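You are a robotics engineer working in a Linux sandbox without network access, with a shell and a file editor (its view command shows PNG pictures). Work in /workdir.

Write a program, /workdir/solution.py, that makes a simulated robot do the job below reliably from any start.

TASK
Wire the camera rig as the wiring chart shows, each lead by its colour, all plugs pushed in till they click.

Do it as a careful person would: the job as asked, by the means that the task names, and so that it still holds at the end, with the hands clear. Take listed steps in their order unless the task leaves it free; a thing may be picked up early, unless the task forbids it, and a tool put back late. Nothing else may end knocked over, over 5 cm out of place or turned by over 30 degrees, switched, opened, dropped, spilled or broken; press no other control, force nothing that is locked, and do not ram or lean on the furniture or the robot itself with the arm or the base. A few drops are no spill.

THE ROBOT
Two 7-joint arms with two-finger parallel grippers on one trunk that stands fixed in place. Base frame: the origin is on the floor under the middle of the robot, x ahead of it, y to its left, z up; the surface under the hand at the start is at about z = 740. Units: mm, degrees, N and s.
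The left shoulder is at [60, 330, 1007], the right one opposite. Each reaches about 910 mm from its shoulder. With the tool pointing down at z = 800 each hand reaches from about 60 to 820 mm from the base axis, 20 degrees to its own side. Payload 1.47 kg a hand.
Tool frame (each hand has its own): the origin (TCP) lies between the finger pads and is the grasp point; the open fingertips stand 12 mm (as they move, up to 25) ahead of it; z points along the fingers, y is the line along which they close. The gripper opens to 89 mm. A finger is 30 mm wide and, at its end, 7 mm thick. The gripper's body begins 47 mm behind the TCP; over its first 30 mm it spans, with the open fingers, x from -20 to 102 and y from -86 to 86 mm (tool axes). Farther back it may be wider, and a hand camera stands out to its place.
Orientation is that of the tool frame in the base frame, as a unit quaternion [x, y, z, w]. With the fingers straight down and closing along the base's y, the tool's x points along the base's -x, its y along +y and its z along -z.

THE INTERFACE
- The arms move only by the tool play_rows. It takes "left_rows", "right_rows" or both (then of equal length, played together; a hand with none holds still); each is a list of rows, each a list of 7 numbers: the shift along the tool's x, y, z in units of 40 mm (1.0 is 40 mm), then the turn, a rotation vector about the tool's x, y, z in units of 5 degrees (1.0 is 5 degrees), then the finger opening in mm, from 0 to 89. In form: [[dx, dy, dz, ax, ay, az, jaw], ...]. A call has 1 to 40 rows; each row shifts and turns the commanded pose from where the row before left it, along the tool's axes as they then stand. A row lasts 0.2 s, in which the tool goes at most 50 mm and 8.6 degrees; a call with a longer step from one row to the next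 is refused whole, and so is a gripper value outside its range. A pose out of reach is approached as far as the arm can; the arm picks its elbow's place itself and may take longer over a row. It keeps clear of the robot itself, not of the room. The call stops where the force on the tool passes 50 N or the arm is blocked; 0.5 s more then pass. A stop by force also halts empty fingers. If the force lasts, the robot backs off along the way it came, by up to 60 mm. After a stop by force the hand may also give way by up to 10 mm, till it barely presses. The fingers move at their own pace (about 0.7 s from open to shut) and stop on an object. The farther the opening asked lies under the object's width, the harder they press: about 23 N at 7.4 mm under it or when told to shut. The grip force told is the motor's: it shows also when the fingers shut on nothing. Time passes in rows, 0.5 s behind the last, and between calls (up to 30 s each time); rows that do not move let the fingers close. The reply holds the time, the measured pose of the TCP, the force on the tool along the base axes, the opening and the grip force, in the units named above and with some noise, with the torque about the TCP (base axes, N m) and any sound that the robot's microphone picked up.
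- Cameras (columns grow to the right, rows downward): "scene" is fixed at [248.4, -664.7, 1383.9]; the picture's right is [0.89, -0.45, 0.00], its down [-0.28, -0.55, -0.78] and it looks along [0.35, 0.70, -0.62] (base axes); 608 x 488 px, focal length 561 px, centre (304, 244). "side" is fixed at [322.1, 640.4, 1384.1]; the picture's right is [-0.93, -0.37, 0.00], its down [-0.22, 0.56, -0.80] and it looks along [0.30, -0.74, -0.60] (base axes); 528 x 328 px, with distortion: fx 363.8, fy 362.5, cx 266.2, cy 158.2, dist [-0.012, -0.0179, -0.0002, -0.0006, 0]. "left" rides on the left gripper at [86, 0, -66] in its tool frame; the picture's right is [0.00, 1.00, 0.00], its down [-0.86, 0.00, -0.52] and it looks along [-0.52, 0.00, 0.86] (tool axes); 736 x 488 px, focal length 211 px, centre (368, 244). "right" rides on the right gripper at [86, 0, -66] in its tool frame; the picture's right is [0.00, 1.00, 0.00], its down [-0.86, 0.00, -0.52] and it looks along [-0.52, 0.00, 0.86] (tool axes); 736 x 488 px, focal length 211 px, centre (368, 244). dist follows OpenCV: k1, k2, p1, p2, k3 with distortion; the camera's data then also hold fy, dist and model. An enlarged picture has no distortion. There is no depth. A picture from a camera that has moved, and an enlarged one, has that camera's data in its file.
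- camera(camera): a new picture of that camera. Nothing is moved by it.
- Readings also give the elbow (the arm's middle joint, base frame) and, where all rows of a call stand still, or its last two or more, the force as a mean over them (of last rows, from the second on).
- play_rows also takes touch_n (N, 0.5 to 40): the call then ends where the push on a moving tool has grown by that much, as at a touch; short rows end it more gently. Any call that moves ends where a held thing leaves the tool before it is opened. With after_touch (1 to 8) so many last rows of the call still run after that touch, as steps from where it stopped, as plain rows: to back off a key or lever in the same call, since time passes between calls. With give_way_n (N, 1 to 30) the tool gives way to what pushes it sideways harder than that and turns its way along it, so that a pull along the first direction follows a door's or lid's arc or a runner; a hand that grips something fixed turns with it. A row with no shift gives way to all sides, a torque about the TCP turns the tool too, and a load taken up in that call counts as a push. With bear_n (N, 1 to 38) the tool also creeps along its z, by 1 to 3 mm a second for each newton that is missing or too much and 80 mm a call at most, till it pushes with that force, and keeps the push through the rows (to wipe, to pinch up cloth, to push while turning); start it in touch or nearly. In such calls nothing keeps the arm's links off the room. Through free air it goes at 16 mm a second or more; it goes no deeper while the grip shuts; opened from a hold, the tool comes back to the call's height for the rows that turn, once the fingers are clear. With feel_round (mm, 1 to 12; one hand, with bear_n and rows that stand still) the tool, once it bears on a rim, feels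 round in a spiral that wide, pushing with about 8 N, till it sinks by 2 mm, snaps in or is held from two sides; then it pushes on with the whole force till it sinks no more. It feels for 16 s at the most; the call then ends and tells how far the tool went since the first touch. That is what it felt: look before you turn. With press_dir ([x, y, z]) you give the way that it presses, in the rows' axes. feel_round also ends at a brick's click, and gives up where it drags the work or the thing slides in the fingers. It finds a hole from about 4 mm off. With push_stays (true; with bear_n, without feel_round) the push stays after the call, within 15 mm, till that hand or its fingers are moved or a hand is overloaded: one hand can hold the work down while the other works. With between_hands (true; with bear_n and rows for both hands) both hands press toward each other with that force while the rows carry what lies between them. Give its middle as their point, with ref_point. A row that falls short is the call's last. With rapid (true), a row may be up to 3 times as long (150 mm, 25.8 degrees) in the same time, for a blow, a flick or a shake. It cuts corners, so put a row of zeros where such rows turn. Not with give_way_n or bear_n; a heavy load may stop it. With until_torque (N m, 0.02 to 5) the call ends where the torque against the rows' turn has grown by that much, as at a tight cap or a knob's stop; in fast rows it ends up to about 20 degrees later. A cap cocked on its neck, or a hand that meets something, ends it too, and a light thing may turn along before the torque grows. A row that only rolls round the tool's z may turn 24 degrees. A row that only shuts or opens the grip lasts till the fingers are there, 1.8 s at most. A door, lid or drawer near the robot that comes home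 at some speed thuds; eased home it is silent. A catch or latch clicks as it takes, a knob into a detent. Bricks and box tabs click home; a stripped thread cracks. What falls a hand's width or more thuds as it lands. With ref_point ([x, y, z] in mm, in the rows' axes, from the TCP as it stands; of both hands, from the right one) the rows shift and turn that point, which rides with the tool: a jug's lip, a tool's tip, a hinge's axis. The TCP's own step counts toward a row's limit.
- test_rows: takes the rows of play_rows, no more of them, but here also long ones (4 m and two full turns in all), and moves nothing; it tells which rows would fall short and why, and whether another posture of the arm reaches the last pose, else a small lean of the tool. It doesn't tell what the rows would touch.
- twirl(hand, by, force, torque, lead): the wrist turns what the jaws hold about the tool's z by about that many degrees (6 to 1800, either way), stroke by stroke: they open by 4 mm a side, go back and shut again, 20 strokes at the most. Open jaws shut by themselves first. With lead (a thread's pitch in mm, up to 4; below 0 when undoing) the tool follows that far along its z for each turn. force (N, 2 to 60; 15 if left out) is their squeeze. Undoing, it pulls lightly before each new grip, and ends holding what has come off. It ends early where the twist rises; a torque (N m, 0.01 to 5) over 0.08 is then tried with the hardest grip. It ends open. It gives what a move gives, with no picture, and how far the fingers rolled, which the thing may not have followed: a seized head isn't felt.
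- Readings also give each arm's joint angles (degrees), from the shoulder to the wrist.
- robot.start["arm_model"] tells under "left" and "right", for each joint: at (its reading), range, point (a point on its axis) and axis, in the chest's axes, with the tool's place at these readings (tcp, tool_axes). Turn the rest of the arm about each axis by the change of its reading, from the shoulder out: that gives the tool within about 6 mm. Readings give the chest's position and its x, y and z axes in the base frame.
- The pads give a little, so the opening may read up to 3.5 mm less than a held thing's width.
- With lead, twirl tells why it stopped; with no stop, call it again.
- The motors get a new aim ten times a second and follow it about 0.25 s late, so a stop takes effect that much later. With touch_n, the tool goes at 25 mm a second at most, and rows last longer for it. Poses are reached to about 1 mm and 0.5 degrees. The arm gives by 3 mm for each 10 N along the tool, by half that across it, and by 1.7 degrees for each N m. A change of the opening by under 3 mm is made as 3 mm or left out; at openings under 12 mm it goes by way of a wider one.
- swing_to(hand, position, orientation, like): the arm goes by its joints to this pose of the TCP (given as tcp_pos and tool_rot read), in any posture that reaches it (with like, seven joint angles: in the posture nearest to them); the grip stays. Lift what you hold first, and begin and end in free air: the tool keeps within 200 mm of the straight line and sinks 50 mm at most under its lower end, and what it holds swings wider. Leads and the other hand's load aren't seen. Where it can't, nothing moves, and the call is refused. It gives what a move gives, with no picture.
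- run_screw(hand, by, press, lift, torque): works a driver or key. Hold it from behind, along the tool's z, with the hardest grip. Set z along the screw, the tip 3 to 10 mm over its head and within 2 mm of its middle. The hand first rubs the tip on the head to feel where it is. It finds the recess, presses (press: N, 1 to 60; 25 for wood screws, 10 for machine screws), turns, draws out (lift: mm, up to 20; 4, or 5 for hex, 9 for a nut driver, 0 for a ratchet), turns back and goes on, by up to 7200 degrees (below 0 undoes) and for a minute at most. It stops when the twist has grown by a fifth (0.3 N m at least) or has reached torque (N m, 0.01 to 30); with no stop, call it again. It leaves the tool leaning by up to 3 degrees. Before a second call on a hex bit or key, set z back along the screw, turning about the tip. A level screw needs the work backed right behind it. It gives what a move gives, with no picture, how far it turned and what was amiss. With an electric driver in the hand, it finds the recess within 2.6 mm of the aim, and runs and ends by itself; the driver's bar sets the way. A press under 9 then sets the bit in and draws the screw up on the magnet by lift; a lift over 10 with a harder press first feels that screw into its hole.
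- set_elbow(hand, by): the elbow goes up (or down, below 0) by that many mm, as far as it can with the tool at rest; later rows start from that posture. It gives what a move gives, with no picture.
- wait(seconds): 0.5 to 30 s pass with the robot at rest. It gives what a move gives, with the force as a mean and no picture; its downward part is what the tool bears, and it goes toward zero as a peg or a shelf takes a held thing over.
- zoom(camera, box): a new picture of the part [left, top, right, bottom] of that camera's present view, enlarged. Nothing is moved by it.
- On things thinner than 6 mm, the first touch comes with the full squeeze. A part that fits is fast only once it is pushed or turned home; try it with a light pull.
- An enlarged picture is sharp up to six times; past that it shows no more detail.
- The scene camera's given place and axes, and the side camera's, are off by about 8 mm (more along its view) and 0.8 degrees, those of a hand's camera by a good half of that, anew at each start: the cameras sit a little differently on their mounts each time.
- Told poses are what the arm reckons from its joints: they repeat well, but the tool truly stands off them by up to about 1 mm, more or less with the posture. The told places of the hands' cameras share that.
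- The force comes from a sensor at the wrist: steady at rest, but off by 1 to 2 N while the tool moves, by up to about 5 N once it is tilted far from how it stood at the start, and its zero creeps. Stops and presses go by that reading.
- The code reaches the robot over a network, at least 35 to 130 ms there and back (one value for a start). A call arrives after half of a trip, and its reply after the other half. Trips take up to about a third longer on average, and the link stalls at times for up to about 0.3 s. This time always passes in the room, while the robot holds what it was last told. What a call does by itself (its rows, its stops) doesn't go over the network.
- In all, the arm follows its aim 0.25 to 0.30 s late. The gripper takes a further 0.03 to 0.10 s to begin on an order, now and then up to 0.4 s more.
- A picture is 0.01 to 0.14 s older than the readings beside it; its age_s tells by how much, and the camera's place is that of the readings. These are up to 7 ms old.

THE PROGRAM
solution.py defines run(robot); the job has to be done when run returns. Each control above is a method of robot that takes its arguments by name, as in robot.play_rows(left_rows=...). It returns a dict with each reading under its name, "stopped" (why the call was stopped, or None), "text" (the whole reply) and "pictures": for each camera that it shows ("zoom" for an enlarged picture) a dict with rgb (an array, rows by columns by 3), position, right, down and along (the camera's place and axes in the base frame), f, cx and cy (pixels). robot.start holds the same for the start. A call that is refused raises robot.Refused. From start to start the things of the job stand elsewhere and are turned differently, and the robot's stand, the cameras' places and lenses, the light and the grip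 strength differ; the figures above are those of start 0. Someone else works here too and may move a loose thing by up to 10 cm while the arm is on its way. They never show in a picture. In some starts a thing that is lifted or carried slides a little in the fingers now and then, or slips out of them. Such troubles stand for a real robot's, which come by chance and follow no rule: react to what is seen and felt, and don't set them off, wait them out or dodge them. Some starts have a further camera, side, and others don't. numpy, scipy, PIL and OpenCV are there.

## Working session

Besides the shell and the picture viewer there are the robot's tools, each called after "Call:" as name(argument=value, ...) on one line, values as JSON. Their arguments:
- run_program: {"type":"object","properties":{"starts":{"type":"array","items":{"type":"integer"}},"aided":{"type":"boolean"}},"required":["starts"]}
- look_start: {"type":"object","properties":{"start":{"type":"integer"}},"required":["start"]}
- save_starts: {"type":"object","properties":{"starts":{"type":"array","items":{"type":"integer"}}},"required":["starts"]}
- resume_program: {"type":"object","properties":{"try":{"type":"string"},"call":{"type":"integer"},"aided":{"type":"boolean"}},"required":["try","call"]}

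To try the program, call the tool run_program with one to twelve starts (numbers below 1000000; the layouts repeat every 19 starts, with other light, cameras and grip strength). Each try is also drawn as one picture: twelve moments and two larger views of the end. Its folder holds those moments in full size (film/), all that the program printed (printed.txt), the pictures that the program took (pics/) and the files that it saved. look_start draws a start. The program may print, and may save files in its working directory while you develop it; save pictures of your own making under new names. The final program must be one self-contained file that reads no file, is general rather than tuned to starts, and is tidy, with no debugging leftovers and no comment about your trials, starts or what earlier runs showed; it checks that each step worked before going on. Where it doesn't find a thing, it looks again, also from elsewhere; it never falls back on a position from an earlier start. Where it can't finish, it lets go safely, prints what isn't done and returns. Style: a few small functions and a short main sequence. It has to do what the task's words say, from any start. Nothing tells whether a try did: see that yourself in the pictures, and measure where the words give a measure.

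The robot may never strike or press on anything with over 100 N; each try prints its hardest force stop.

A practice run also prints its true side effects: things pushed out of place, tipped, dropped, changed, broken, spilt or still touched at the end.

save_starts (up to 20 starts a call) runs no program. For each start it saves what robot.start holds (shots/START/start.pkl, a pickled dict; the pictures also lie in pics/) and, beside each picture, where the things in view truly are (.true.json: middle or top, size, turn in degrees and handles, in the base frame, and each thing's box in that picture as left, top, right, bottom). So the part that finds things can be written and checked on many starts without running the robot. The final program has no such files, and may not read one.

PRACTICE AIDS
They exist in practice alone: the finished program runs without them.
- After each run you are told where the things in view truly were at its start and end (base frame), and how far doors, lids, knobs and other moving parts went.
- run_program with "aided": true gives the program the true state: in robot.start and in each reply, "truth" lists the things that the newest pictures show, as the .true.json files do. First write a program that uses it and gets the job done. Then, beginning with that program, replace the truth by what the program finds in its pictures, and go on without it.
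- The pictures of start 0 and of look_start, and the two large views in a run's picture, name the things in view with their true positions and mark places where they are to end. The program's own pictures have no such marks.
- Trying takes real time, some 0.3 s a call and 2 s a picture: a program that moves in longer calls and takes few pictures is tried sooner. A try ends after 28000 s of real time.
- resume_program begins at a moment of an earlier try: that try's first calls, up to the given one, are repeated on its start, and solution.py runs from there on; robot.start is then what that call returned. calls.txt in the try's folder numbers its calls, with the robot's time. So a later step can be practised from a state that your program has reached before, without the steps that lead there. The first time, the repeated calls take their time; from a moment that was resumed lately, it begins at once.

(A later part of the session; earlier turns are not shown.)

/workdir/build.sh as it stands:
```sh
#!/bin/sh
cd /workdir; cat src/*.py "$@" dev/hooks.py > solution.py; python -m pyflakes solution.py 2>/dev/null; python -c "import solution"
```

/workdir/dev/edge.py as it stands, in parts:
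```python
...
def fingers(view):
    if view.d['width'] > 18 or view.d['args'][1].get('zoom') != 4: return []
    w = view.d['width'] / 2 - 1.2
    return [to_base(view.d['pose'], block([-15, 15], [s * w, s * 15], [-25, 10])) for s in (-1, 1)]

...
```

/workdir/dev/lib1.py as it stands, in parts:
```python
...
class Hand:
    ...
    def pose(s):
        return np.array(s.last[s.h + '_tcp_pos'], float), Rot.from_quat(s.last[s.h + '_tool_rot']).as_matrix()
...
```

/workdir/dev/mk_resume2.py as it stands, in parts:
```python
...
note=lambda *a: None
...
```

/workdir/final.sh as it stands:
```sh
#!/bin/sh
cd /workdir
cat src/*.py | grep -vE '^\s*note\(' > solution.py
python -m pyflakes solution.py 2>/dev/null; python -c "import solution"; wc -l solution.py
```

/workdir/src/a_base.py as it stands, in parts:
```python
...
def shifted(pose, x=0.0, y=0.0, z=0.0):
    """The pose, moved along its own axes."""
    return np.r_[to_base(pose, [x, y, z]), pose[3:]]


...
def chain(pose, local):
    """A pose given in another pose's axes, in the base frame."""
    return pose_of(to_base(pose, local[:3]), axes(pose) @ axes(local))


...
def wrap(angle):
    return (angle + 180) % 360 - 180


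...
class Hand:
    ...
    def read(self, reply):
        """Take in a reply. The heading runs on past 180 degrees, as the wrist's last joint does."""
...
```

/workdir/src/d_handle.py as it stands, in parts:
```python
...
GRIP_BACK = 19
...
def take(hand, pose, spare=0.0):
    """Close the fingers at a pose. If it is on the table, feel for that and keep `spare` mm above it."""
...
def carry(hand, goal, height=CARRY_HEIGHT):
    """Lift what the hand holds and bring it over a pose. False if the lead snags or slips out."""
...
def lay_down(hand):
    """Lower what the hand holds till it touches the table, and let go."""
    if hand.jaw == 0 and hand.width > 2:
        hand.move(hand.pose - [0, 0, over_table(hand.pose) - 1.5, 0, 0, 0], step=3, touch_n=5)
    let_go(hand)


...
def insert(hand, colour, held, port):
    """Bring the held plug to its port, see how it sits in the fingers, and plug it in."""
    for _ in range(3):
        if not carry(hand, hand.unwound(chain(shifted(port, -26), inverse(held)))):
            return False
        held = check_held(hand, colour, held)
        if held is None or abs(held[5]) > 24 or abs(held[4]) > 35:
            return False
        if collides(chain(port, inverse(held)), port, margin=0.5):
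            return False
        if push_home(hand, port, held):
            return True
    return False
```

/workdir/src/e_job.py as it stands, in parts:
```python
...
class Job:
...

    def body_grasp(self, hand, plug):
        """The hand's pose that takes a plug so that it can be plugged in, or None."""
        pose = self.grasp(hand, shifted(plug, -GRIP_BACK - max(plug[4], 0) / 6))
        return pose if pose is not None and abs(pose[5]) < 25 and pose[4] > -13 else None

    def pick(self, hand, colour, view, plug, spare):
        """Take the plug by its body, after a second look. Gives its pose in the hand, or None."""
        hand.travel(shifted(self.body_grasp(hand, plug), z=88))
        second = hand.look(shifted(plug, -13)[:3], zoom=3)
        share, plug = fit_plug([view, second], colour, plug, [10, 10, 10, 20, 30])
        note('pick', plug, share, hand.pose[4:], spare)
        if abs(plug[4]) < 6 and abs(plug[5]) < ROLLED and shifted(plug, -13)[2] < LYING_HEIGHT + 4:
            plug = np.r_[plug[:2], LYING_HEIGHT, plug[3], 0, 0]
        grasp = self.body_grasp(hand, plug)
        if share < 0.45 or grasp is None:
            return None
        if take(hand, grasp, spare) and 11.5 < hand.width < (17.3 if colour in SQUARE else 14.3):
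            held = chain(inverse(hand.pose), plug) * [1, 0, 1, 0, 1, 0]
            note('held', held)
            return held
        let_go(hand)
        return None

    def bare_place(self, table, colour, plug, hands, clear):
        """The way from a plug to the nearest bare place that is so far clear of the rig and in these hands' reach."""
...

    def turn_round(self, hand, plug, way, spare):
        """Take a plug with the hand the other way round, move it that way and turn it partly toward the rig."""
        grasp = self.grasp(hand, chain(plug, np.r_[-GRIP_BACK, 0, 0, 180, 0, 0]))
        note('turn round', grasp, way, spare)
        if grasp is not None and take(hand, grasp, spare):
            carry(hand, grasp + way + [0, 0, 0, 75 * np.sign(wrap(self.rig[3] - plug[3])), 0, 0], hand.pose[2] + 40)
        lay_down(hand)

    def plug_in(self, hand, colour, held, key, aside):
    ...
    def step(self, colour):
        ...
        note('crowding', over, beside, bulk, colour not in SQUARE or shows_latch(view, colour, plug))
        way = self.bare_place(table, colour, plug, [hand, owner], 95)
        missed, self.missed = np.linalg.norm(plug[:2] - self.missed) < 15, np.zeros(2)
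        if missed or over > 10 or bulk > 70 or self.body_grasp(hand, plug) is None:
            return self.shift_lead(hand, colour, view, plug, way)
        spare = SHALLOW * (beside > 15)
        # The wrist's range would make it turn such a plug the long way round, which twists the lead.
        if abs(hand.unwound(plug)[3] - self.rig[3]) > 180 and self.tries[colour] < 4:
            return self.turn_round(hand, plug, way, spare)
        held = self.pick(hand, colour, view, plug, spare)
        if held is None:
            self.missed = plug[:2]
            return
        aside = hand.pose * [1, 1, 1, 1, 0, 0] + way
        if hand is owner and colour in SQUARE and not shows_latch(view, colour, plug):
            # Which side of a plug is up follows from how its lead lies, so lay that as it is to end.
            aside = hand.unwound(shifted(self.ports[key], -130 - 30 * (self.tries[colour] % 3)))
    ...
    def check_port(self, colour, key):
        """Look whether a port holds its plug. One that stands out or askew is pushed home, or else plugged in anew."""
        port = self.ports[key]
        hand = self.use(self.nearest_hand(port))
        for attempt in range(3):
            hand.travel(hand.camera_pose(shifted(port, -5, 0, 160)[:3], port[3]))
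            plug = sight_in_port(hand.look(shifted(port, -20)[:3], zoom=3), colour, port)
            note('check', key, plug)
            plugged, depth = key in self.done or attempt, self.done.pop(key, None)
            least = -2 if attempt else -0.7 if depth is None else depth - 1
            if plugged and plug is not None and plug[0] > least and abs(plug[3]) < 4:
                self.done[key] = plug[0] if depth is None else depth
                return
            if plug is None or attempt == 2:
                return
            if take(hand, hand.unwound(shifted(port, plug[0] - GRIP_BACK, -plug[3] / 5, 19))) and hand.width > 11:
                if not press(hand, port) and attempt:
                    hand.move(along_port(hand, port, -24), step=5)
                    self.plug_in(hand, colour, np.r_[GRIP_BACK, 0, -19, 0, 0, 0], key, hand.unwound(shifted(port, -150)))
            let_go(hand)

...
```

View /workdir/v/m.png

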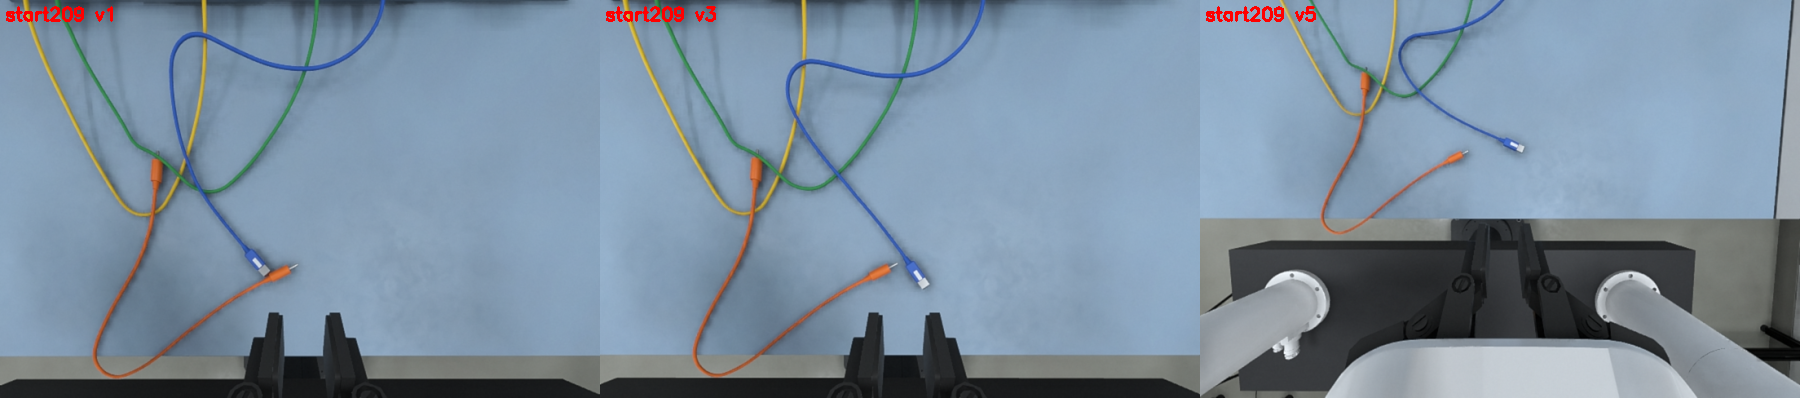

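```bash
cd /workdir && python - <<'E'
def sub(p,old,new):
    s=open(p).read(); assert s.count(old)==1,(p,old); open(p,'w').write(s.replace(old,new))
sub('src/e_job.py','''    def turn_round(self, hand, plug, way, spare):
        """Take a plug with the hand the other way round, move it that way and turn it partly toward the rig."""
        grasp = self.grasp(hand, chain(plug, np.r_[-GRIP_BACK, 0, 0, 180, 0, 0]))
        note('turn round', grasp, way, spare)
        if grasp is not None and take(hand, grasp, spare):
            carry(hand, grasp + way + [0, 0, 0, 75 * np.sign(wrap(self.rig[3] - plug[3])), 0, 0], hand.pose[2] + 40)
        lay_down(hand)
''','''    def swing_round(self, hand, colour, table, plug, spare):
        """Swing a plug part of the way toward the rig, with the hand on it the other way round."""
        bend = shifted(plug * [1, 1, 1, 1, 0, 0], -100)
        swung = shifted(bend + [0, 0, 0, 60 * np.sign(wrap(self.rig[3] - plug[3])), 0, 0], 100)
        swung += self.bare_place(table, colour, swung, [hand], 95)
        grasp, release = (self.grasp(hand, chain(pose, np.r_[-GRIP_BACK, 0, 0, 180, 0, 0])) for pose in (plug, swung))
        note('swing round', grasp, release, spare)
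        if grasp is not None and release is not None and take(hand, grasp, spare):
            carry(hand, release, hand.pose[2] + 40)
        lay_down(hand)
''')
sub('src/e_job.py','self.turn_round(hand, plug, way, spare)','self.swing_round(hand, colour, table, plug, spare)')
E
python dev/mk_resume2.py 023_start209 'sum([WIRING["yellow"],WIRING["green"]],[])+[("SWITCH","LAN 3")]' 'job.wire("blue"); print(job.missing())' >/dev/null; cat dev/brief.py
```

```text
import sys,glob,re
for d in sorted(glob.glob(sys.argv[1]),key=lambda s:int(s.split('start')[1])):
    out=[]
    for l in open(d+'/log.txt'):
        m=re.match(r'c(\d+) (.*)',l)
        if 'heard=' in l and 'heard=None' not in l and 'snap' not in l and 'click' not in l: out.append('HEARD:'+l.split('heard=')[1].split('stop')[0].strip()[:20])
        if 'SHORT' in l: out.append('SHORT'+l.split()[1])
        if 'stop=' in l and re.search('blocked|held t|passed|50',l.split('stop=')[1]): out.append('STOP'+l.split()[1]+':'+l.split('stop=')[1][:30].strip())
        if not m: continue
        c,t=m.groups()
        if t.startswith('=='): out.append(f'| {t.split()[1][0]}{c}')
        elif t.startswith('DONE'): out.append('OK')
        elif t.startswith('pull free'): out.append('pull')
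        elif t.startswith('ease'): out.append('EASE')
        elif t.startswith('aside'): out.append('aside')
        elif t.startswith('carry failed'): out.append('SNAG' if 'True' in t else 'slip')
        elif t.startswith('in?') and not t.startswith('in? 0 0'): out.append('?')
        elif t.startswith('push') and 'False' in t: out.append('p')
        elif t.startswith('inspect') and float(re.search(r'(\d\.\d\d|0) \(',t)[1])<0.6: out.append('unseen')
        elif t.startswith('check'):
            g=[float(x) for x in re.findall(r'-?\d+\.?\d*',t.split(')')[1])]
            if not g: out.append('chk:None')
            elif g[0]<-1.3 or abs(g[3])>3: out.append(f'chk:{g[0]}/{g[3]}')
        elif t.startswith('crowding') and t.endswith('False'): out.append('NOLATCH')
    print(d.split('_')[1],' '.join(out).replace('| ','|'))
```

Call:
resume_program(try="023_start209", call=437, aided=true)

```text
start 209: the program ran to its end; ended at 925 s after 89 calls; force stops 0; side effects: none; picture: runs/028_start209/film.png
truly, at the start (base frame, mm): yellow lead middle [428.0, 110.0, 743.0]; yellow plug middle [510.0, -38.0, 746.0], turned -145.0 degrees; yellow plug middle [537.0, 1.0, 746.0], turned -151.0 degrees; green lead middle [606.0, -342.0, 744.0]; green plug middle [622.0, -181.0, 746.0], turned -13.0 degrees; green plug middle [665.0, -192.0, 746.0], turned -13.0 degrees; orange lead middle [429.0, 230.0, 744.0]; orange plug middle [462.0, 65.0, 746.0], turned -157.0 degrees; orange plug middle [514.0, 97.0, 746.0], turned -158.0 degrees; blue lead middle [532.0, -351.0, 744.0]; blue plug middle [486.0, -194.0, 746.0], turned 9.0 degrees; blue plug middle [528.0, -193.0, 746.0], turned 3.0 degrees
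truly, at the end (base frame, mm): yellow lead middle [535.0, 194.0, 761.0]; yellow plug middle [688.0, 293.0, 790.0], turned -90.0 degrees; green lead middle [548.0, 111.0, 760.0]; green plug middle [687.0, 257.0, 790.0], turned -90.0 degrees; orange lead middle [295.0, 183.0, 743.0]; orange plug middle [345.0, 7.0, 746.0], turned -153.0 degrees; orange plug middle [483.0, 175.0, 747.0], turned -95.0 degrees; blue lead middle [534.0, -203.0, 762.0]; blue plug middle [687.0, -113.0, 790.0], turned -91.0 degrees; blue plug middle [688.0, -303.0, 790.0], turned -90.0 degrees
[('orange', ('TRIGGER', 'OUT 3')), ('orange', ('CAMERA B', 'SYNC'))]
```

```bash
cd /workdir; grep -vE 'heard=None|overview|\[v0' runs/028_start209/log.txt | cut -c1-170
```

```text
c5 == blue (CAMERA B, DATA) [ 351.8   34.   746.3 -140.     0.     0. ] right
c11 inspect [ 351.4   33.8  746.3 -139.3   -0.5    0.2] 0.91 (0.91, 0.89, 0.61)
c11 crowding 0.00 0.00 0.00 True
c11 swing round [365.8  46.2 765.   40.7   0.    0. ] [440.   22.  765.  100.7   0.    0. ] 0.00
c17 touch 0.40 [-0.2 -0.1  0. ]
c19 grip 0.70 [-0.2 -0.2 -0.2] 14.80
c29 == blue (CAMERA B, DATA) [ 356.3  -29.   746.3 -140.     0.     0. ] right
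c35 inspect [ 354.4  -27.6  746.1 -144.6    3.4    0.2] 0.91 (0.89, 0.91, 0.52)
c35 crowding 0.00 18.67 0.00 True
c35 swing round [369.9 -16.7 765.   35.4   0.    0. ] [440.  -50.  765.   95.4   0.    0. ] 4.80
c41 touch 5.20 [ 0.2 -0.9  1.6]
c42 touch 5.10 [ 0.1 -0.6  1.7]
c44 grip 5.50 [-0.5 -0.2  0.1] 14.80
c54 == blue (CAMERA B, DATA) [ 422.2  -88.7  746.3 -110.     0.     0. ] right
c60 inspect [ 418.6  -86.9  744.8 -113.1    5.2    0.6] 0.88 (0.88, 0.87, 0.47)
c60 crowding 0.00 0.00 0.00 True
c64 pick [ 418.4  -87.4  746.4 -113.     0.1    0.6] 0.87 [-0.1 -0.1] 0.00
c70 touch 0.20 [-0.3 -0.7  0.2]
c72 grip 0.20 [-0.2 -0.7 -0.1] 14.40
c72 held [ 19.5  -0.  -18.9  -0.   -0.1  -0. ]
c76 in hand [ 18.7  -0.  -19.6  -0.    0.1  -0.4] 0.96
c79 in? 0 0 [-4.6 -0.2 -0.5  0.2  0.6  0.2] [ 0.4 -0.8 -1.1]
    call 80 t=912.5 right [680.6, -302.9, 809.2] F=[-1.3, -1.1, -0.5] heard=snap stop=: the force on the tool changed by as much as was asked; the commanded pose now lies
c80 push 20 True [-19.   -0.2  18.9] [-1.3 -1.1 -0.5]
c80 DONE (CAMERA B, DATA)
c86 check (CAMERA B, DATA) [ 0.6 -0.7  0.  -0.2 -0.2 -0.3]
```

```bash
cd /workdir && sed -i "s/        elif t.startswith('ease')/        elif t.startswith('swing round'): out.append('SWING')\n        elif t.startswith('ease')/" dev/brief.py && ./build.sh && wc -l solution.py
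```

```text
1042 solution.py
```

Call:
run_program(starts=[228,247,266,285,232,251,226,245,239,231,230,235], aided=true)

```text
start 228: the program ran to its end; ended at 1111 s after 635 calls; force stops 0; side effects: none; picture: runs/029_start228/film.png
truly, at the start (base frame, mm): yellow lead middle [428.0, 110.0, 743.0]; yellow plug middle [510.0, -38.0, 746.0], turned -145.0 degrees; yellow plug middle [537.0, 1.0, 746.0], turned -151.0 degrees; green lead middle [606.0, -342.0, 744.0]; green plug middle [622.0, -181.0, 746.0], turned -13.0 degrees; green plug middle [665.0, -192.0, 746.0], turned -13.0 degrees; orange lead middle [429.0, 230.0, 744.0]; orange plug middle [462.0, 65.0, 746.0], turned -157.0 degrees; orange plug middle [514.0, 97.0, 746.0], turned -158.0 degrees; blue lead middle [532.0, -351.0, 744.0]; blue plug middle [486.0, -194.0, 746.0], turned 9.0 degrees; blue plug middle [528.0, -193.0, 746.0], turned 3.0 degrees
truly, at the end (base frame, mm): yellow lead middle [536.0, 194.0, 760.0]; yellow plug middle [688.0, 90.0, 790.0], turned -90.0 degrees; yellow plug middle [688.0, 293.0, 790.0], turned -90.0 degrees; green lead middle [550.0, 111.0, 760.0]; green plug middle [687.0, 257.0, 790.0], turned -90.0 degrees; green plug middle [687.0, -38.0, 790.0], turned -90.0 degrees; orange lead middle [549.0, -106.0, 764.0]; orange plug middle [688.0, -267.0, 790.0], turned -90.0 degrees; orange plug middle [688.0, 50.0, 790.0], turned -90.0 degrees; blue lead middle [567.0, -141.0, 765.0]; blue plug middle [688.0, -113.0, 790.0], turned -90.0 degrees; blue plug middle [688.0, -303.0, 790.0], turned -90.0 degrees

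start 247: the program ran to its end; ended at 973 s after 571 calls; force stops 0; side effects: none; picture: runs/029_start247/film.png
truly, at the start (base frame, mm): yellow lead middle [428.0, 110.0, 743.0]; yellow plug middle [510.0, -38.0, 746.0], turned -145.0 degrees; yellow plug middle [537.0, 1.0, 746.0], turned -151.0 degrees; green lead middle [606.0, -342.0, 744.0]; green plug middle [622.0, -181.0, 746.0], turned -13.0 degrees; green plug middle [665.0, -192.0, 746.0], turned -13.0 degrees; orange lead middle [429.0, 230.0, 744.0]; orange plug middle [462.0, 65.0, 746.0], turned -157.0 degrees; orange plug middle [514.0, 97.0, 746.0], turned -158.0 degrees; blue lead middle [532.0, -351.0, 744.0]; blue plug middle [486.0, -194.0, 746.0], turned 9.0 degrees; blue plug middle [528.0, -193.0, 746.0], turned 3.0 degrees
truly, at the end (base frame, mm): yellow lead middle [536.0, 193.0, 760.0]; yellow plug middle [688.0, 90.0, 790.0], turned -90.0 degrees; yellow plug middle [688.0, 293.0, 790.0], turned -90.0 degrees; green lead middle [548.0, 91.0, 763.0]; green plug middle [687.0, 257.0, 790.0], turned -90.0 degrees; green plug middle [687.0, -38.0, 790.0], turned -90.0 degrees; orange lead middle [548.0, -106.0, 764.0]; orange plug middle [688.0, -267.0, 790.0], turned -90.0 degrees; orange plug middle [688.0, 50.0, 790.0], turned -90.0 degrees; blue lead middle [561.0, -146.0, 764.0]; blue plug middle [688.0, -114.0, 790.0], turned -90.0 degrees; blue plug middle [688.0, -303.0, 790.0], turned -90.0 degrees

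start 266: the program ran to its end; ended at 940 s after 561 calls; force stops 0; side effects: none; picture: runs/029_start266/film.png
truly, at the start (base frame, mm): yellow lead middle [428.0, 110.0, 743.0]; yellow plug middle [510.0, -38.0, 746.0], turned -145.0 degrees; yellow plug middle [537.0, 1.0, 746.0], turned -151.0 degrees; green lead middle [606.0, -342.0, 744.0]; green plug middle [622.0, -181.0, 746.0], turned -13.0 degrees; green plug middle [665.0, -192.0, 746.0], turned -13.0 degrees; orange lead middle [429.0, 230.0, 744.0]; orange plug middle [462.0, 65.0, 746.0], turned -157.0 degrees; orange plug middle [514.0, 97.0, 746.0], turned -158.0 degrees; blue lead middle [532.0, -351.0, 744.0]; blue plug middle [486.0, -194.0, 746.0], turned 9.0 degrees; blue plug middle [528.0, -193.0, 746.0], turned 3.0 degrees
truly, at the end (base frame, mm): yellow lead middle [536.0, 193.0, 760.0]; yellow plug middle [688.0, 90.0, 790.0], turned -90.0 degrees; yellow plug middle [688.0, 293.0, 790.0], turned -90.0 degrees; green lead middle [548.0, 91.0, 763.0]; green plug middle [687.0, 257.0, 790.0], turned -90.0 degrees; green plug middle [687.0, -38.0, 790.0], turned -90.0 degrees; orange lead middle [548.0, -106.0, 764.0]; orange plug middle [688.0, -267.0, 790.0], turned -90.0 degrees; orange plug middle [688.0, 50.0, 790.0], turned -90.0 degrees; blue lead middle [561.0, -146.0, 764.0]; blue plug middle [688.0, -113.0, 790.0], turned -90.0 degrees; blue plug middle [688.0, -303.0, 790.0], turned -90.0 degrees

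start 285: the program ran to its end; ended at 985 s after 579 calls; force stops 0; side effects: none; picture: runs/029_start285/film.png
truly, at the start (base frame, mm): yellow lead middle [428.0, 110.0, 743.0]; yellow plug middle [510.0, -38.0, 746.0], turned -145.0 degrees; yellow plug middle [537.0, 1.0, 746.0], turned -151.0 degrees; green lead middle [606.0, -342.0, 744.0]; green plug middle [622.0, -181.0, 746.0], turned -13.0 degrees; green plug middle [665.0, -192.0, 746.0], turned -13.0 degrees; orange lead middle [429.0, 230.0, 744.0]; orange plug middle [462.0, 65.0, 746.0], turned -157.0 degrees; orange plug middle [514.0, 97.0, 746.0], turned -158.0 degrees; blue lead middle [532.0, -351.0, 744.0]; blue plug middle [486.0, -194.0, 746.0], turned 9.0 degrees; blue plug middle [528.0, -193.0, 746.0], turned 3.0 degrees
truly, at the end (base frame, mm): yellow lead middle [536.0, 194.0, 760.0]; yellow plug middle [688.0, 90.0, 790.0], turned -90.0 degrees; yellow plug middle [688.0, 293.0, 790.0], turned -90.0 degrees; green lead middle [549.0, 91.0, 763.0]; green plug middle [687.0, 257.0, 790.0], turned -90.0 degrees; green plug middle [688.0, -38.0, 790.0], turned -90.0 degrees; orange lead middle [548.0, -106.0, 764.0]; orange plug middle [688.0, -267.0, 790.0], turned -90.0 degrees; orange plug middle [688.0, 50.0, 790.0], turned -90.0 degrees; blue lead middle [561.0, -147.0, 764.0]; blue plug middle [688.0, -114.0, 790.0], turned -90.0 degrees; blue plug middle [688.0, -303.0, 790.0], turned -90.0 degrees

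start 232: the program ran to its end; ended at 1214 s after 706 calls; force stops 0; side effects: none; picture: runs/029_start232/film.png
truly, at the start (base frame, mm): yellow lead middle [548.0, 317.0, 743.0]; yellow plug middle [584.0, 160.0, 746.0], turned -159.0 degrees; yellow plug middle [625.0, 175.0, 746.0], turned -159.0 degrees; green lead middle [618.0, -157.0, 743.0]; green plug middle [616.0, 5.0, 746.0], turned -3.0 degrees; green plug middle [659.0, 0.0, 746.0], turned -7.0 degrees; orange lead middle [622.0, 226.0, 746.0]; orange plug middle [524.0, 100.0, 746.0], turned 153.0 degrees; orange plug middle [563.0, 81.0, 746.0], turned 153.0 degrees; blue lead middle [580.0, -257.0, 744.0]; blue plug middle [503.0, -108.0, 746.0], turned 21.0 degrees; blue plug middle [538.0, -111.0, 747.0], turned 25.0 degrees
truly, at the end (base frame, mm): yellow lead middle [539.0, 226.0, 760.0]; yellow plug middle [688.0, 140.0, 790.0], turned -90.0 degrees; yellow plug middle [688.0, 343.0, 790.0], turned -90.0 degrees; green lead middle [545.0, 155.0, 764.0]; green plug middle [687.0, 307.0, 790.0], turned -90.0 degrees; green plug middle [687.0, 12.0, 790.0], turned -90.0 degrees; orange lead middle [563.0, -23.0, 764.0]; orange plug middle [688.0, -217.0, 790.0], turned -90.0 degrees; orange plug middle [688.0, 100.0, 790.0], turned -90.0 degrees; blue lead middle [535.0, -162.0, 760.0]; blue plug middle [688.0, -64.0, 790.0], turned -90.0 degrees; blue plug middle [688.0, -253.0, 790.0], turned -90.0 degrees

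start 251: the program ran to its end; ended at 994 s after 566 calls; force stops 0; side effects: none; picture: runs/029_start251/film.png
truly, at the start (base frame, mm): yellow lead middle [548.0, 317.0, 743.0]; yellow plug middle [584.0, 160.0, 746.0], turned -159.0 degrees; yellow plug middle [625.0, 175.0, 746.0], turned -159.0 degrees; green lead middle [618.0, -157.0, 743.0]; green plug middle [616.0, 5.0, 746.0], turned -3.0 degrees; green plug middle [659.0, 0.0, 746.0], turned -7.0 degrees; orange lead middle [622.0, 226.0, 746.0]; orange plug middle [524.0, 100.0, 746.0], turned 153.0 degrees; orange plug middle [563.0, 81.0, 746.0], turned 153.0 degrees; blue lead middle [580.0, -257.0, 744.0]; blue plug middle [503.0, -108.0, 746.0], turned 21.0 degrees; blue plug middle [538.0, -111.0, 747.0], turned 25.0 degrees
truly, at the end (base frame, mm): yellow lead middle [536.0, 249.0, 760.0]; yellow plug middle [688.0, 140.0, 790.0], turned -90.0 degrees; yellow plug middle [688.0, 343.0, 790.0], turned -90.0 degrees; green lead middle [546.0, 157.0, 762.0]; green plug middle [687.0, 307.0, 790.0], turned -90.0 degrees; green plug middle [687.0, 12.0, 790.0], turned -90.0 degrees; orange lead middle [549.0, -51.0, 765.0]; orange plug middle [688.0, -217.0, 790.0], turned -90.0 degrees; orange plug middle [688.0, 100.0, 790.0], turned -90.0 degrees; blue lead middle [535.0, -162.0, 760.0]; blue plug middle [688.0, -64.0, 790.0], turned -90.0 degrees; blue plug middle [688.0, -253.0, 790.0], turned -90.0 degrees

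start 226: the program ran to its end; ended at 957 s after 566 calls; force stops 0; side effects: none; picture: runs/029_start226/film.png
truly, at the start (base frame, mm): yellow lead middle [582.0, 250.0, 743.0]; yellow plug middle [604.0, 91.0, 746.0], turned -169.0 degrees; yellow plug middle [647.0, 99.0, 746.0], turned -160.0 degrees; green lead middle [644.0, -291.0, 743.0]; green plug middle [590.0, -138.0, 746.0], turned 12.0 degrees; green plug middle [633.0, -129.0, 746.0], turned 12.0 degrees; orange lead middle [491.0, 302.0, 744.0]; orange plug middle [485.0, 127.0, 746.0], turned -179.0 degrees; orange plug middle [527.0, 160.0, 746.0], turned -178.0 degrees; blue lead middle [472.0, -214.0, 743.0]; blue plug middle [496.0, -55.0, 746.0], turned -17.0 degrees; blue plug middle [539.0, -67.0, 746.0], turned -17.0 degrees
truly, at the end (base frame, mm): yellow lead middle [536.0, 195.0, 760.0]; yellow plug middle [688.0, 90.0, 790.0], turned -90.0 degrees; yellow plug middle [688.0, 293.0, 790.0], turned -90.0 degrees; green lead middle [545.0, 108.0, 763.0]; green plug middle [687.0, 257.0, 790.0], turned -90.0 degrees; green plug middle [688.0, -37.0, 790.0], turned -90.0 degrees; orange lead middle [548.0, -106.0, 764.0]; orange plug middle [688.0, -267.0, 790.0], turned -90.0 degrees; orange plug middle [688.0, 50.0, 790.0], turned -90.0 degrees; blue lead middle [535.0, -212.0, 761.0]; blue plug middle [688.0, -114.0, 790.0], turned -90.0 degrees; blue plug middle [688.0, -303.0, 790.0], turned -90.0 degrees

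start 245: the program ran to its end; ended at 1056 s after 605 calls; force stops 0; side effects: none; picture: runs/029_start245/film.png
truly, at the start (base frame, mm): yellow lead middle [582.0, 250.0, 743.0]; yellow plug middle [604.0, 91.0, 746.0], turned -169.0 degrees; yellow plug middle [647.0, 99.0, 746.0], turned -160.0 degrees; green lead middle [644.0, -291.0, 743.0]; green plug middle [590.0, -138.0, 746.0], turned 12.0 degrees; green plug middle [633.0, -129.0, 746.0], turned 12.0 degrees; orange lead middle [491.0, 302.0, 744.0]; orange plug middle [485.0, 127.0, 746.0], turned -179.0 degrees; orange plug middle [527.0, 160.0, 746.0], turned -178.0 degrees; blue lead middle [472.0, -214.0, 743.0]; blue plug middle [496.0, -55.0, 746.0], turned -17.0 degrees; blue plug middle [539.0, -67.0, 746.0], turned -17.0 degrees
truly, at the end (base frame, mm): yellow lead middle [536.0, 195.0, 760.0]; yellow plug middle [688.0, 90.0, 790.0], turned -90.0 degrees; yellow plug middle [688.0, 293.0, 790.0], turned -90.0 degrees; green lead middle [546.0, 108.0, 763.0]; green plug middle [687.0, 257.0, 790.0], turned -90.0 degrees; green plug middle [688.0, -38.0, 790.0], turned -90.0 degrees; orange lead middle [548.0, -106.0, 764.0]; orange plug middle [688.0, -267.0, 790.0], turned -90.0 degrees; orange plug middle [688.0, 50.0, 790.0], turned -90.0 degrees; blue lead middle [535.0, -212.0, 761.0]; blue plug middle [688.0, -114.0, 790.0], turned -90.0 degrees; blue plug middle [688.0, -303.0, 790.0], turned -90.0 degrees

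start 239: the program ran to its end; ended at 865 s after 496 calls; force stops 0; side effects: none; picture: runs/029_start239/film.png
truly, at the start (base frame, mm): yellow lead middle [613.0, 264.0, 743.0]; yellow plug middle [579.0, 105.0, 746.0], turned 176.0 degrees; yellow plug middle [623.0, 102.0, 746.0], turned 176.0 degrees; green lead middle [600.0, -245.0, 743.0]; green plug middle [580.0, -85.0, 746.0], turned -1.0 degrees; green plug middle [624.0, -86.0, 746.0], turned -1.0 degrees; orange lead middle [568.0, 78.0, 743.0]; orange plug middle [624.0, 19.0, 746.0], turned 145.0 degrees; orange plug middle [660.0, -6.0, 746.0], turned 145.0 degrees; blue lead middle [459.0, -167.0, 743.0]; blue plug middle [481.0, -7.0, 746.0], turned -16.0 degrees; blue plug middle [524.0, -19.0, 746.0], turned -16.0 degrees
truly, at the end (base frame, mm): yellow lead middle [536.0, 196.0, 761.0]; yellow plug middle [688.0, 90.0, 790.0], turned -90.0 degrees; yellow plug middle [688.0, 293.0, 790.0], turned -90.0 degrees; green lead middle [546.0, 109.0, 763.0]; green plug middle [687.0, 257.0, 790.0], turned -90.0 degrees; green plug middle [688.0, -37.0, 790.0], turned -90.0 degrees; orange lead middle [631.0, -118.0, 771.0]; orange plug middle [688.0, 50.0, 790.0], turned -90.0 degrees; orange plug middle [688.0, -267.0, 790.0], turned -90.0 degrees; blue lead middle [537.0, -216.0, 758.0]; blue plug middle [688.0, -114.0, 790.0], turned -90.0 degrees; blue plug middle [688.0, -303.0, 790.0], turned -90.0 degrees

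start 231: the program ran to its end; ended at 1161 s after 615 calls; force stops 0; side effects: none; picture: runs/029_start231/film.png
truly, at the start (base frame, mm): yellow lead middle [643.0, 282.0, 743.0]; yellow plug middle [622.0, 129.0, 746.0], turned 167.0 degrees; yellow plug middle [665.0, 119.0, 746.0], turned 167.0 degrees; green lead middle [634.0, -195.0, 743.0]; green plug middle [595.0, -48.0, 746.0], turned 23.0 degrees; green plug middle [637.0, -31.0, 746.0], turned 22.0 degrees; orange lead middle [550.0, 289.0, 743.0]; orange plug middle [512.0, 132.0, 746.0], turned 174.0 degrees; orange plug middle [556.0, 127.0, 746.0], turned 174.0 degrees; blue lead middle [602.0, -116.0, 743.0]; blue plug middle [530.0, 29.0, 746.0], turned 18.0 degrees; blue plug middle [572.0, 43.0, 746.0], turned 21.0 degrees
truly, at the end (base frame, mm): yellow lead middle [537.0, 225.0, 761.0]; yellow plug middle [688.0, 140.0, 790.0], turned -90.0 degrees; yellow plug middle [688.0, 343.0, 790.0], turned -90.0 degrees; green lead middle [546.0, 169.0, 764.0]; green plug middle [687.0, 307.0, 790.0], turned -90.0 degrees; green plug middle [687.0, 12.0, 790.0], turned -90.0 degrees; orange lead middle [548.0, -56.0, 765.0]; orange plug middle [688.0, -217.0, 790.0], turned -90.0 degrees; orange plug middle [688.0, 100.0, 790.0], turned -90.0 degrees; blue lead middle [535.0, -162.0, 761.0]; blue plug middle [688.0, -63.0, 790.0], turned -90.0 degrees; blue plug middle [688.0, -253.0, 790.0], turned -90.0 degrees

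start 230: the program ran to its end; ended at 1002 s after 593 calls; force stops 0; side effects: none; picture: runs/029_start230/film.png
truly, at the start (base frame, mm): yellow lead middle [653.0, 259.0, 743.0]; yellow plug middle [629.0, 99.0, 746.0], turned 179.0 degrees; yellow plug middle [673.0, 98.0, 746.0], turned 179.0 degrees; green lead middle [576.0, -181.0, 743.0]; green plug middle [624.0, -27.0, 746.0], turned -24.0 degrees; green plug middle [664.0, -46.0, 746.0], turned -26.0 degrees; orange lead middle [459.0, 112.0, 743.0]; orange plug middle [535.0, -31.0, 746.0], turned -144.0 degrees; orange plug middle [570.0, -5.0, 746.0], turned -144.0 degrees; blue lead middle [486.0, -271.0, 744.0]; blue plug middle [468.0, -100.0, 746.0], turned 1.0 degrees; blue plug middle [505.0, -124.0, 747.0], turned 5.0 degrees
truly, at the end (base frame, mm): yellow lead middle [536.0, 189.0, 761.0]; yellow plug middle [688.0, 90.0, 790.0], turned -90.0 degrees; yellow plug middle [688.0, 293.0, 790.0], turned -90.0 degrees; green lead middle [545.0, 107.0, 764.0]; green plug middle [687.0, 257.0, 790.0], turned -90.0 degrees; green plug middle [687.0, -37.0, 790.0], turned -90.0 degrees; orange lead middle [549.0, -107.0, 763.0]; orange plug middle [688.0, -267.0, 790.0], turned -90.0 degrees; orange plug middle [688.0, 50.0, 790.0], turned -90.0 degrees; blue lead middle [535.0, -212.0, 761.0]; blue plug middle [688.0, -114.0, 790.0], turned -90.0 degrees; blue plug middle [688.0, -303.0, 790.0], turned -90.0 degrees

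start 235: the program ran to its end; ended at 928 s after 528 calls; force stops 0; side effects: none; picture: runs/029_start235/film.png
truly, at the start (base frame, mm): yellow lead middle [580.0, 221.0, 743.0]; yellow plug middle [596.0, 59.0, 746.0], turned -166.0 degrees; yellow plug middle [639.0, 70.0, 746.0], turned -166.0 degrees; green lead middle [649.0, -318.0, 743.0]; green plug middle [626.0, -159.0, 746.0], turned 0.0 degrees; green plug middle [670.0, -158.0, 746.0], turned 1.0 degrees; orange lead middle [461.0, 174.0, 743.0]; orange plug middle [453.0, 12.0, 746.0], turned -175.0 degrees; orange plug middle [497.0, 16.0, 746.0], turned -175.0 degrees; blue lead middle [576.0, -226.0, 743.0]; blue plug middle [523.0, -85.0, 746.0], turned 31.0 degrees; blue plug middle [561.0, -62.0, 746.0], turned 31.0 degrees
truly, at the end (base frame, mm): yellow lead middle [536.0, 143.0, 760.0]; yellow plug middle [688.0, 40.0, 790.0], turned -90.0 degrees; yellow plug middle [688.0, 243.0, 790.0], turned -90.0 degrees; green lead middle [546.0, 58.0, 762.0]; green plug middle [687.0, 207.0, 790.0], turned -90.0 degrees; green plug middle [688.0, -87.0, 790.0], turned -90.0 degrees; orange lead middle [549.0, -156.0, 764.0]; orange plug middle [688.0, -317.0, 790.0], turned -90.0 degrees; orange plug middle [688.0, 0.0, 790.0], turned -90.0 degrees; blue lead middle [537.0, -242.0, 761.0]; blue plug middle [688.0, -164.0, 790.0], turned -90.0 degrees; blue plug middle [688.0, -353.0, 790.0], turned -90.0 degrees
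```

```bash
cd /workdir; python dev/brief.py 'runs/029_*' | sed -E 's/SHORT[0-9]+/S/g; s/(S )+/S+ /g; s/(\|[A-Z])[0-9]+ pull /\1/g' | cut -c1-700
```

```text
start226 |O|O|B|B|G|G|y214 OK |y249 OK |g285 OK |g328 OK |b365 OK |b403 OK |o440 OK |o481 SWING |o504 OK
start228 |O|O|B|B|G|G|y217 OK |y252 OK |g289 OK |g330 aside chk:None |g367 pull |g391 OK |b429 aside chk:None |b463 OK |b497 OK |o536 OK |o574 OK
start230 |O|O|B|B|G|G|y221 OK |y255 ? OK |g296 aside chk:None |g336 OK |g377 OK |b417 OK |b451 OK |o489 OK |o532 OK
start231 S+ |O|O|B|B|G|y195 ? OK |y232 OK |g268 OK |g302 OK |b341 aside chk:None |b376 aside chk:None |b410 aside chk:None |b444 OK |b478 OK |o516 OK |o554 OK
start232 S+ |O|O|B|B|G|G|y220 pull |y243 pull |y266 OK |y303 pull |y326 OK |g361 OK |g398 aside chk:None |g432 OK |b473 OK |b508 OK |o546 aside chk:None |o581 OK |o622 SWING |o645 OK
start235 |O|O|B|B|G|G|y216 OK |y251 OK |g285 OK |g325 OK |b363 OK |b397 OK |o431 OK |o467 OK
start239 |O|O|G|G|y165 OK |y201 OK |g235 OK |g276 OK |b315 OK |b350 OK |o388 OK |o431 OK
start245 |O|O|B|B|G|G|y216 OK |y251 OK |g286 aside chk:None |g327 OK |g367 OK |b406 OK |b441 OK |o482 p OK |o520 SWING |o544 OK
start247 |O|O|B|B|G|G|y215 OK |y250 OK |g286 OK p p |g340 OK |b377 OK |b411 SWING |b436 OK |o473 OK |o510 OK
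start251 S+ |O|O|B|B|G|G|y219 |y225 pull |y249 OK |y284 OK |g320 OK |g355 OK |b392 OK |b427 OK |o464 OK |o503 OK
start266 |O|O|B|B|G|G|y217 OK |y252 OK |g286 OK |g327 OK |b367 OK |b401 SWING |b424 OK |o461 ? OK |o500 OK
start285 |O|O|B|B|G|G|y217 OK |y253 OK |g289 OK |g330 OK |b369 OK |b403 SWING |b426 OK |o465 OK p p EASE |o517 OK
```

```bash
cd /workdir && for r in 228 230 231 232 245; do echo "-- $r"; grep -B8 -E '^c[0-9]+ aside' runs/029_start$r/log.txt | grep -E ' held | in hand |carry|in\?|push|\[v.*call.*plug.* 8[01]' | cut -c1-140; done; echo; grep -E '^c[0-9]+ (check|push|grip|ease)' runs/029_start247/log.txt | awk '{c=substr($1,2)+0} c>300&&c<340' | cut -c1-140;  grep -E '^c[0-9]+ (check|push|grip|ease)|\[v' runs/029_start285/log.txt | sed -n '/^c48/,/^c52/p' | cut -c1-150
```

```text
-- 228
c347 held [ 18.9  -0.  -19.4  -0.    0.2   0. ]
  [v047] left call 351 green plug [662.0, 257.0, 812.0] hd 0.0 tilt 103 local [  6.6   0.5 -21.1] q [-7, 34, 17]
c351 in hand [ 18.8  -0.  -20.3   0.  -14.1  -0.4] 0.93
c446 held [ 18.7   0.  -18.7   0.   -0.2  -0. ]
  [v060] right call 450 blue plug [661.0, -113.0, 816.0] hd 0.0 tilt 94 local [  6.3  -0.4 -19. ] q [14, 39, 6]
c450 in hand [ 16.5   0.  -19.5  -0.   -3.8  -0.4] 0.98
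-- 230
c316 held [ 19.4   0.  -19.4   0.    0.    0. ]
  [v042] right call 320 green plug [661.0, -37.0, 816.0] hd 0.0 tilt 96 local [  5.8   0.3 -20.1] q [22, 46, 4]
c320 in hand [ 17.1   0.  -18.2   0.   -5.8  -0. ] 0.95
-- 231
c359 held [ 18.6  -0.  -19.   -0.    0.2   0. ]
  [v053] right call 363 blue plug [661.0, -253.0, 818.0] hd 0.0 tilt 94 local [  6.4  -0.2 -19.2] q [32, 36, -30]
c363 in hand [ 17.5  -0.  -19.7   0.   -4.1   0.2] 0.96
c393 held [ 18.7   0.  -18.8  -0.   -0.2   0. ]
  [v058] right call 397 blue plug [660.0, -252.0, 817.0] hd 0.0 tilt 94 local [  5.6  -0.2 -19.3] q [32, 36, -31]
c397 in hand [ 17.6  -0.  -19.5   0.   -4.2   0.7] 0.95
c427 held [ 18.7  -0.  -18.9  -0.   -0.4   0. ]
  [v063] right call 431 blue plug [661.0, -252.0, 815.0] hd 0.0 tilt 99 local [  6.2  -0.2 -19.8] q [33, 38, -32]
c431 in hand [ 17.5  -0.  -19.5   0.   -9.3  -0.3] 0.94
-- 232
c415 held [ 18.3  -0.  -19.   -0.    0.1   0. ]
  [v056] left call 419 green plug [662.0, 307.0, 816.0] hd 0.0 tilt 96 local [  6.5   0.  -19.5] q [-5, 32, 8]
c419 in hand [ 16.6   0.  -18.5   0.   -6.    0.2] 0.95
c564 held [ 18.7  -0.  -23.1  -0.   -0.2  -0. ]
  [v076] left call 568 orange plug [654.0, 101.0, 813.0] hd -1.0 tilt 91 local [  0.1   0.2 -23. ] q [45, 45, -33]
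c568 in hand [ 11.6   0.  -22.2  -0.   -0.4   0. ] 0.91
-- 245
c307 held [ 19.2  -0.  -18.9  -0.   -0.1  -0. ]
  [v042] right call 311 green plug [662.0, -38.0, 812.0] hd 0.0 tilt 111 local [  7.2   0.3 -24. ] q [26, 46, 0]
c311 in hand [ 16.6  -0.  -19.1   0.  -22.4  -0.4] 0.93

c307 grip -0.10 [-0.2  0.1  0.1] 14.50
c315 push 20 True [-19.9   0.4  17.6] [ 7.6  2.1 -2.9]
c321 check (SWITCH, LAN 1) [-0.7  0.2 -0.  -0.3  0.  -0.3]
c326 grip 0.38 [-0.5  0.6  0.3] 14.50
c327 push 20 False [-19.8   0.3  19.5] [-1.6  0.2  0.2]
c328 push 30 False [-16.1   0.3  17.7] [-0.8  0.1 -0.1]
c334 check (SWITCH, LAN 1) [-0.4  0.6 -0.   0.2 -0.2  0.7]
c483 grip 4.50 [-0.3 -0.5  0.3] 12.90
  [v064] left call 487 orange plug [663.0, 51.0, 813.0] hd 0.0 tilt 89 local [  7.4  -0.2 -22.3] q [31, 45, -8]
c491 push 20 True [-19.6  -1.2  22.5] [-3.2 -0.3  0.4]
  [v065] left call 497 orange plug [688.0, 50.0, 790.0] hd 0.0 tilt 90 local [ 79.1  -0.9 -94.2] q [33, 32, -8]
c497 check (TRIGGER, OUT 3) [-0.9  0.2 -0.1  0.4  0.2  0. ]
c502 grip 0.18 [-0.6 -2.4  0. ] 12.90
c503 push 20 False [-20.   -0.8  19.2] [-0.1 -1.3  0. ]
c504 push 30 False [-15.6  -1.2  17.7] [-3.9 -0.3  2. ]
c506 ease [-2.6 -0.3 -1.7] [685.2  49.4 826.6   0.    2.2   0.7]
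  [v066] left call 511 orange plug [688.0, 50.0, 790.0] hd 0.0 tilt 91 local [ 78.3  -1.4 -94.9] q [32, 33, -7]
c511 check (TRIGGER, OUT 3) [-0.9  0.1 -0.1  0.2  0.   0. ]
  [v067] right call 517  q [-13, -64, 65]
  [v068] right call 523 orange plug [338.0, -14.0, 747.0] hd -105.0 tilt 90 local [  84.3   -0.8 -110.6] q [33, 13, 20]
  [v069] right call 527 orange plug [338.0, -14.0, 747.0] hd -105.0 tilt 90 local [   6.4   -0.9 -106. ] q [29, 1, 19]
c535 grip 0.50 [-0.5  0.3  0.2] 12.90
  [v070] right call 539 orange plug [661.0, -267.0, 816.0] hd 0.0 tilt 90 local [  7.    0.4 -19.3] q [-4, 33, 12]
c543 push 20 True [-18.2   0.6  19. ] [-1.4  0.7 -0.9]
  [v071] right call 549 orange plug [688.0, -267.0, 790.0] hd 0.0 tilt 91 local [ 80.    0.8 -93.4] q [-5, 20, 13]
c549 check (CAMERA B, SYNC) [0.7 1.2 0.  0.1 0.  0. ]
  [v072] right call 552 blue plug [688.0, -303.0, 790.0] hd 0.0 tilt 90 local [ 80.1   0.1 -95.1] q [-7, 20, 11]
c552 check (CAMERA B, DATA) [ 0.7  0.7 -0.1 -0.2  0.2 -0.2]
  [v073] right call 555 orange plug [688.0, -267.0, 790.0] hd 0.0 tilt 91 local [ 79.5   0.5 -93.4] q [-5, 20, 12]
c555 check (CAMERA B, SYNC) [0.9 1.3 0.  0.1 0.  0. ]
  [v074] right call 558 blue plug [688.0, -114.0, 790.0] hd 0.0 tilt 90 local [ 80.8   0.4 -93.6] q [8, 27, 15]
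c558 check (SWITCH, LAN 3) [ 0.8  1.4 -0.  -0.   0.  -0.4]
  [v075] right call 561 green plug [688.0, -38.0, 790.0] hd 0.0 tilt 90 local [ 80.    0.9 -93.6] q [15, 34, 16]
c561 check (SWITCH, LAN 1) [ 1.   1.1 -0.   0.1 -0.  -0.1]
  [v076] left call 567 orange plug [688.0, 50.0, 790.0] hd 0.0 tilt 91 local [ 79.5  -1.4 -93.6] q [6, 35, 26]
c567 check (TRIGGER, OUT 3) [-0.7  0.2 -0.1  0.3  0.  -0. ]
  [v077] left call 570 yellow plug [688.0, 90.0, 790.0] hd 0.0 tilt 90 local [ 78.3  -0.6 -94.6] q [1, 32, 28]
c570 check (TRIGGER, OUT 2) [-0.4  0.2 -0.  -0.1 -0.   0. ]
  [v078] left call 573 green plug [687.0, 257.0, 790.0] hd 0.0 tilt 90 local [ 79.6  -1.7 -94.5] q [-14, 22, 25]
c573 check (CAMERA A, DATA) [-0.4  0.6 -0.1  0.4  0.   0.6]
  [v079] left call 576 yellow plug [688.0, 293.0, 790.0] hd 0.0 tilt 90 local [ 78.9  -0.3 -94.3] q [-17, 21, 24]
c576 check (CAMERA A, SYNC) [-0.2  0.2 -0.1  0.2 -0.  -0. ]
```

```bash
cd /workdir && rm -rf src_029 && cp -r src src_029 && python - <<'E'
def sub(p,old,new,n=1):
    s=open(p).read(); assert s.count(old)==n,(p,old,s.count(old)); open(p,'w').write(s.replace(old,new))
sub('src/e_job.py','-0.7 if depth is None','-1.1 if depth is None')
sub('src/d_handle.py','port, margin=0.5)','port, margin=-1.5)')
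sub('src/e_job.py','''    def body_grasp(self, hand, plug):
        """The hand's pose that takes a plug so that it can be plugged in, or None."""
        pose = self.grasp(hand, shifted(plug, -GRIP_BACK - max(plug[4], 0) / 6))
''','''    def body_grasp(self, hand, colour, plug):
        """The hand's pose that takes a plug so that it can be plugged in, or None.

        While the lead makes no headway it goes farther back, which leaves more room for a plug that tips in the fingers.
        """
        pose = self.grasp(hand, shifted(plug, -GRIP_BACK - max(plug[4] / 6, min(self.tries[colour], 2))))
''')
sub('src/e_job.py','self.body_grasp(hand, plug)','self.body_grasp(hand, colour, plug)',3)
E
./final.sh; grep -nE 'note|truth|open\(|pickle' solution.py; diff final_023.py solution.py | grep -c '^[<>]'; awk 'length>125{print FILENAME": "FNR": "length}' solution.py; cp solution.py final_030.py; rm -rf src_030; cp -r src src_030; python -c "print([(s,s%19) for s in range(304,328)])"
```

```text
973 solution.py
44
solution.py: 629: 127
[(304, 0), (305, 1), (306, 2), (307, 3), (308, 4), (309, 5), (310, 6), (311, 7), (312, 8), (313, 9), (314, 10), (315, 11), (316, 12), (317, 13), (318, 14), (319, 15), (320, 16), (321, 17), (322, 18), (323, 0), (324, 1), (325, 2), (326, 3), (327, 4)]
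```

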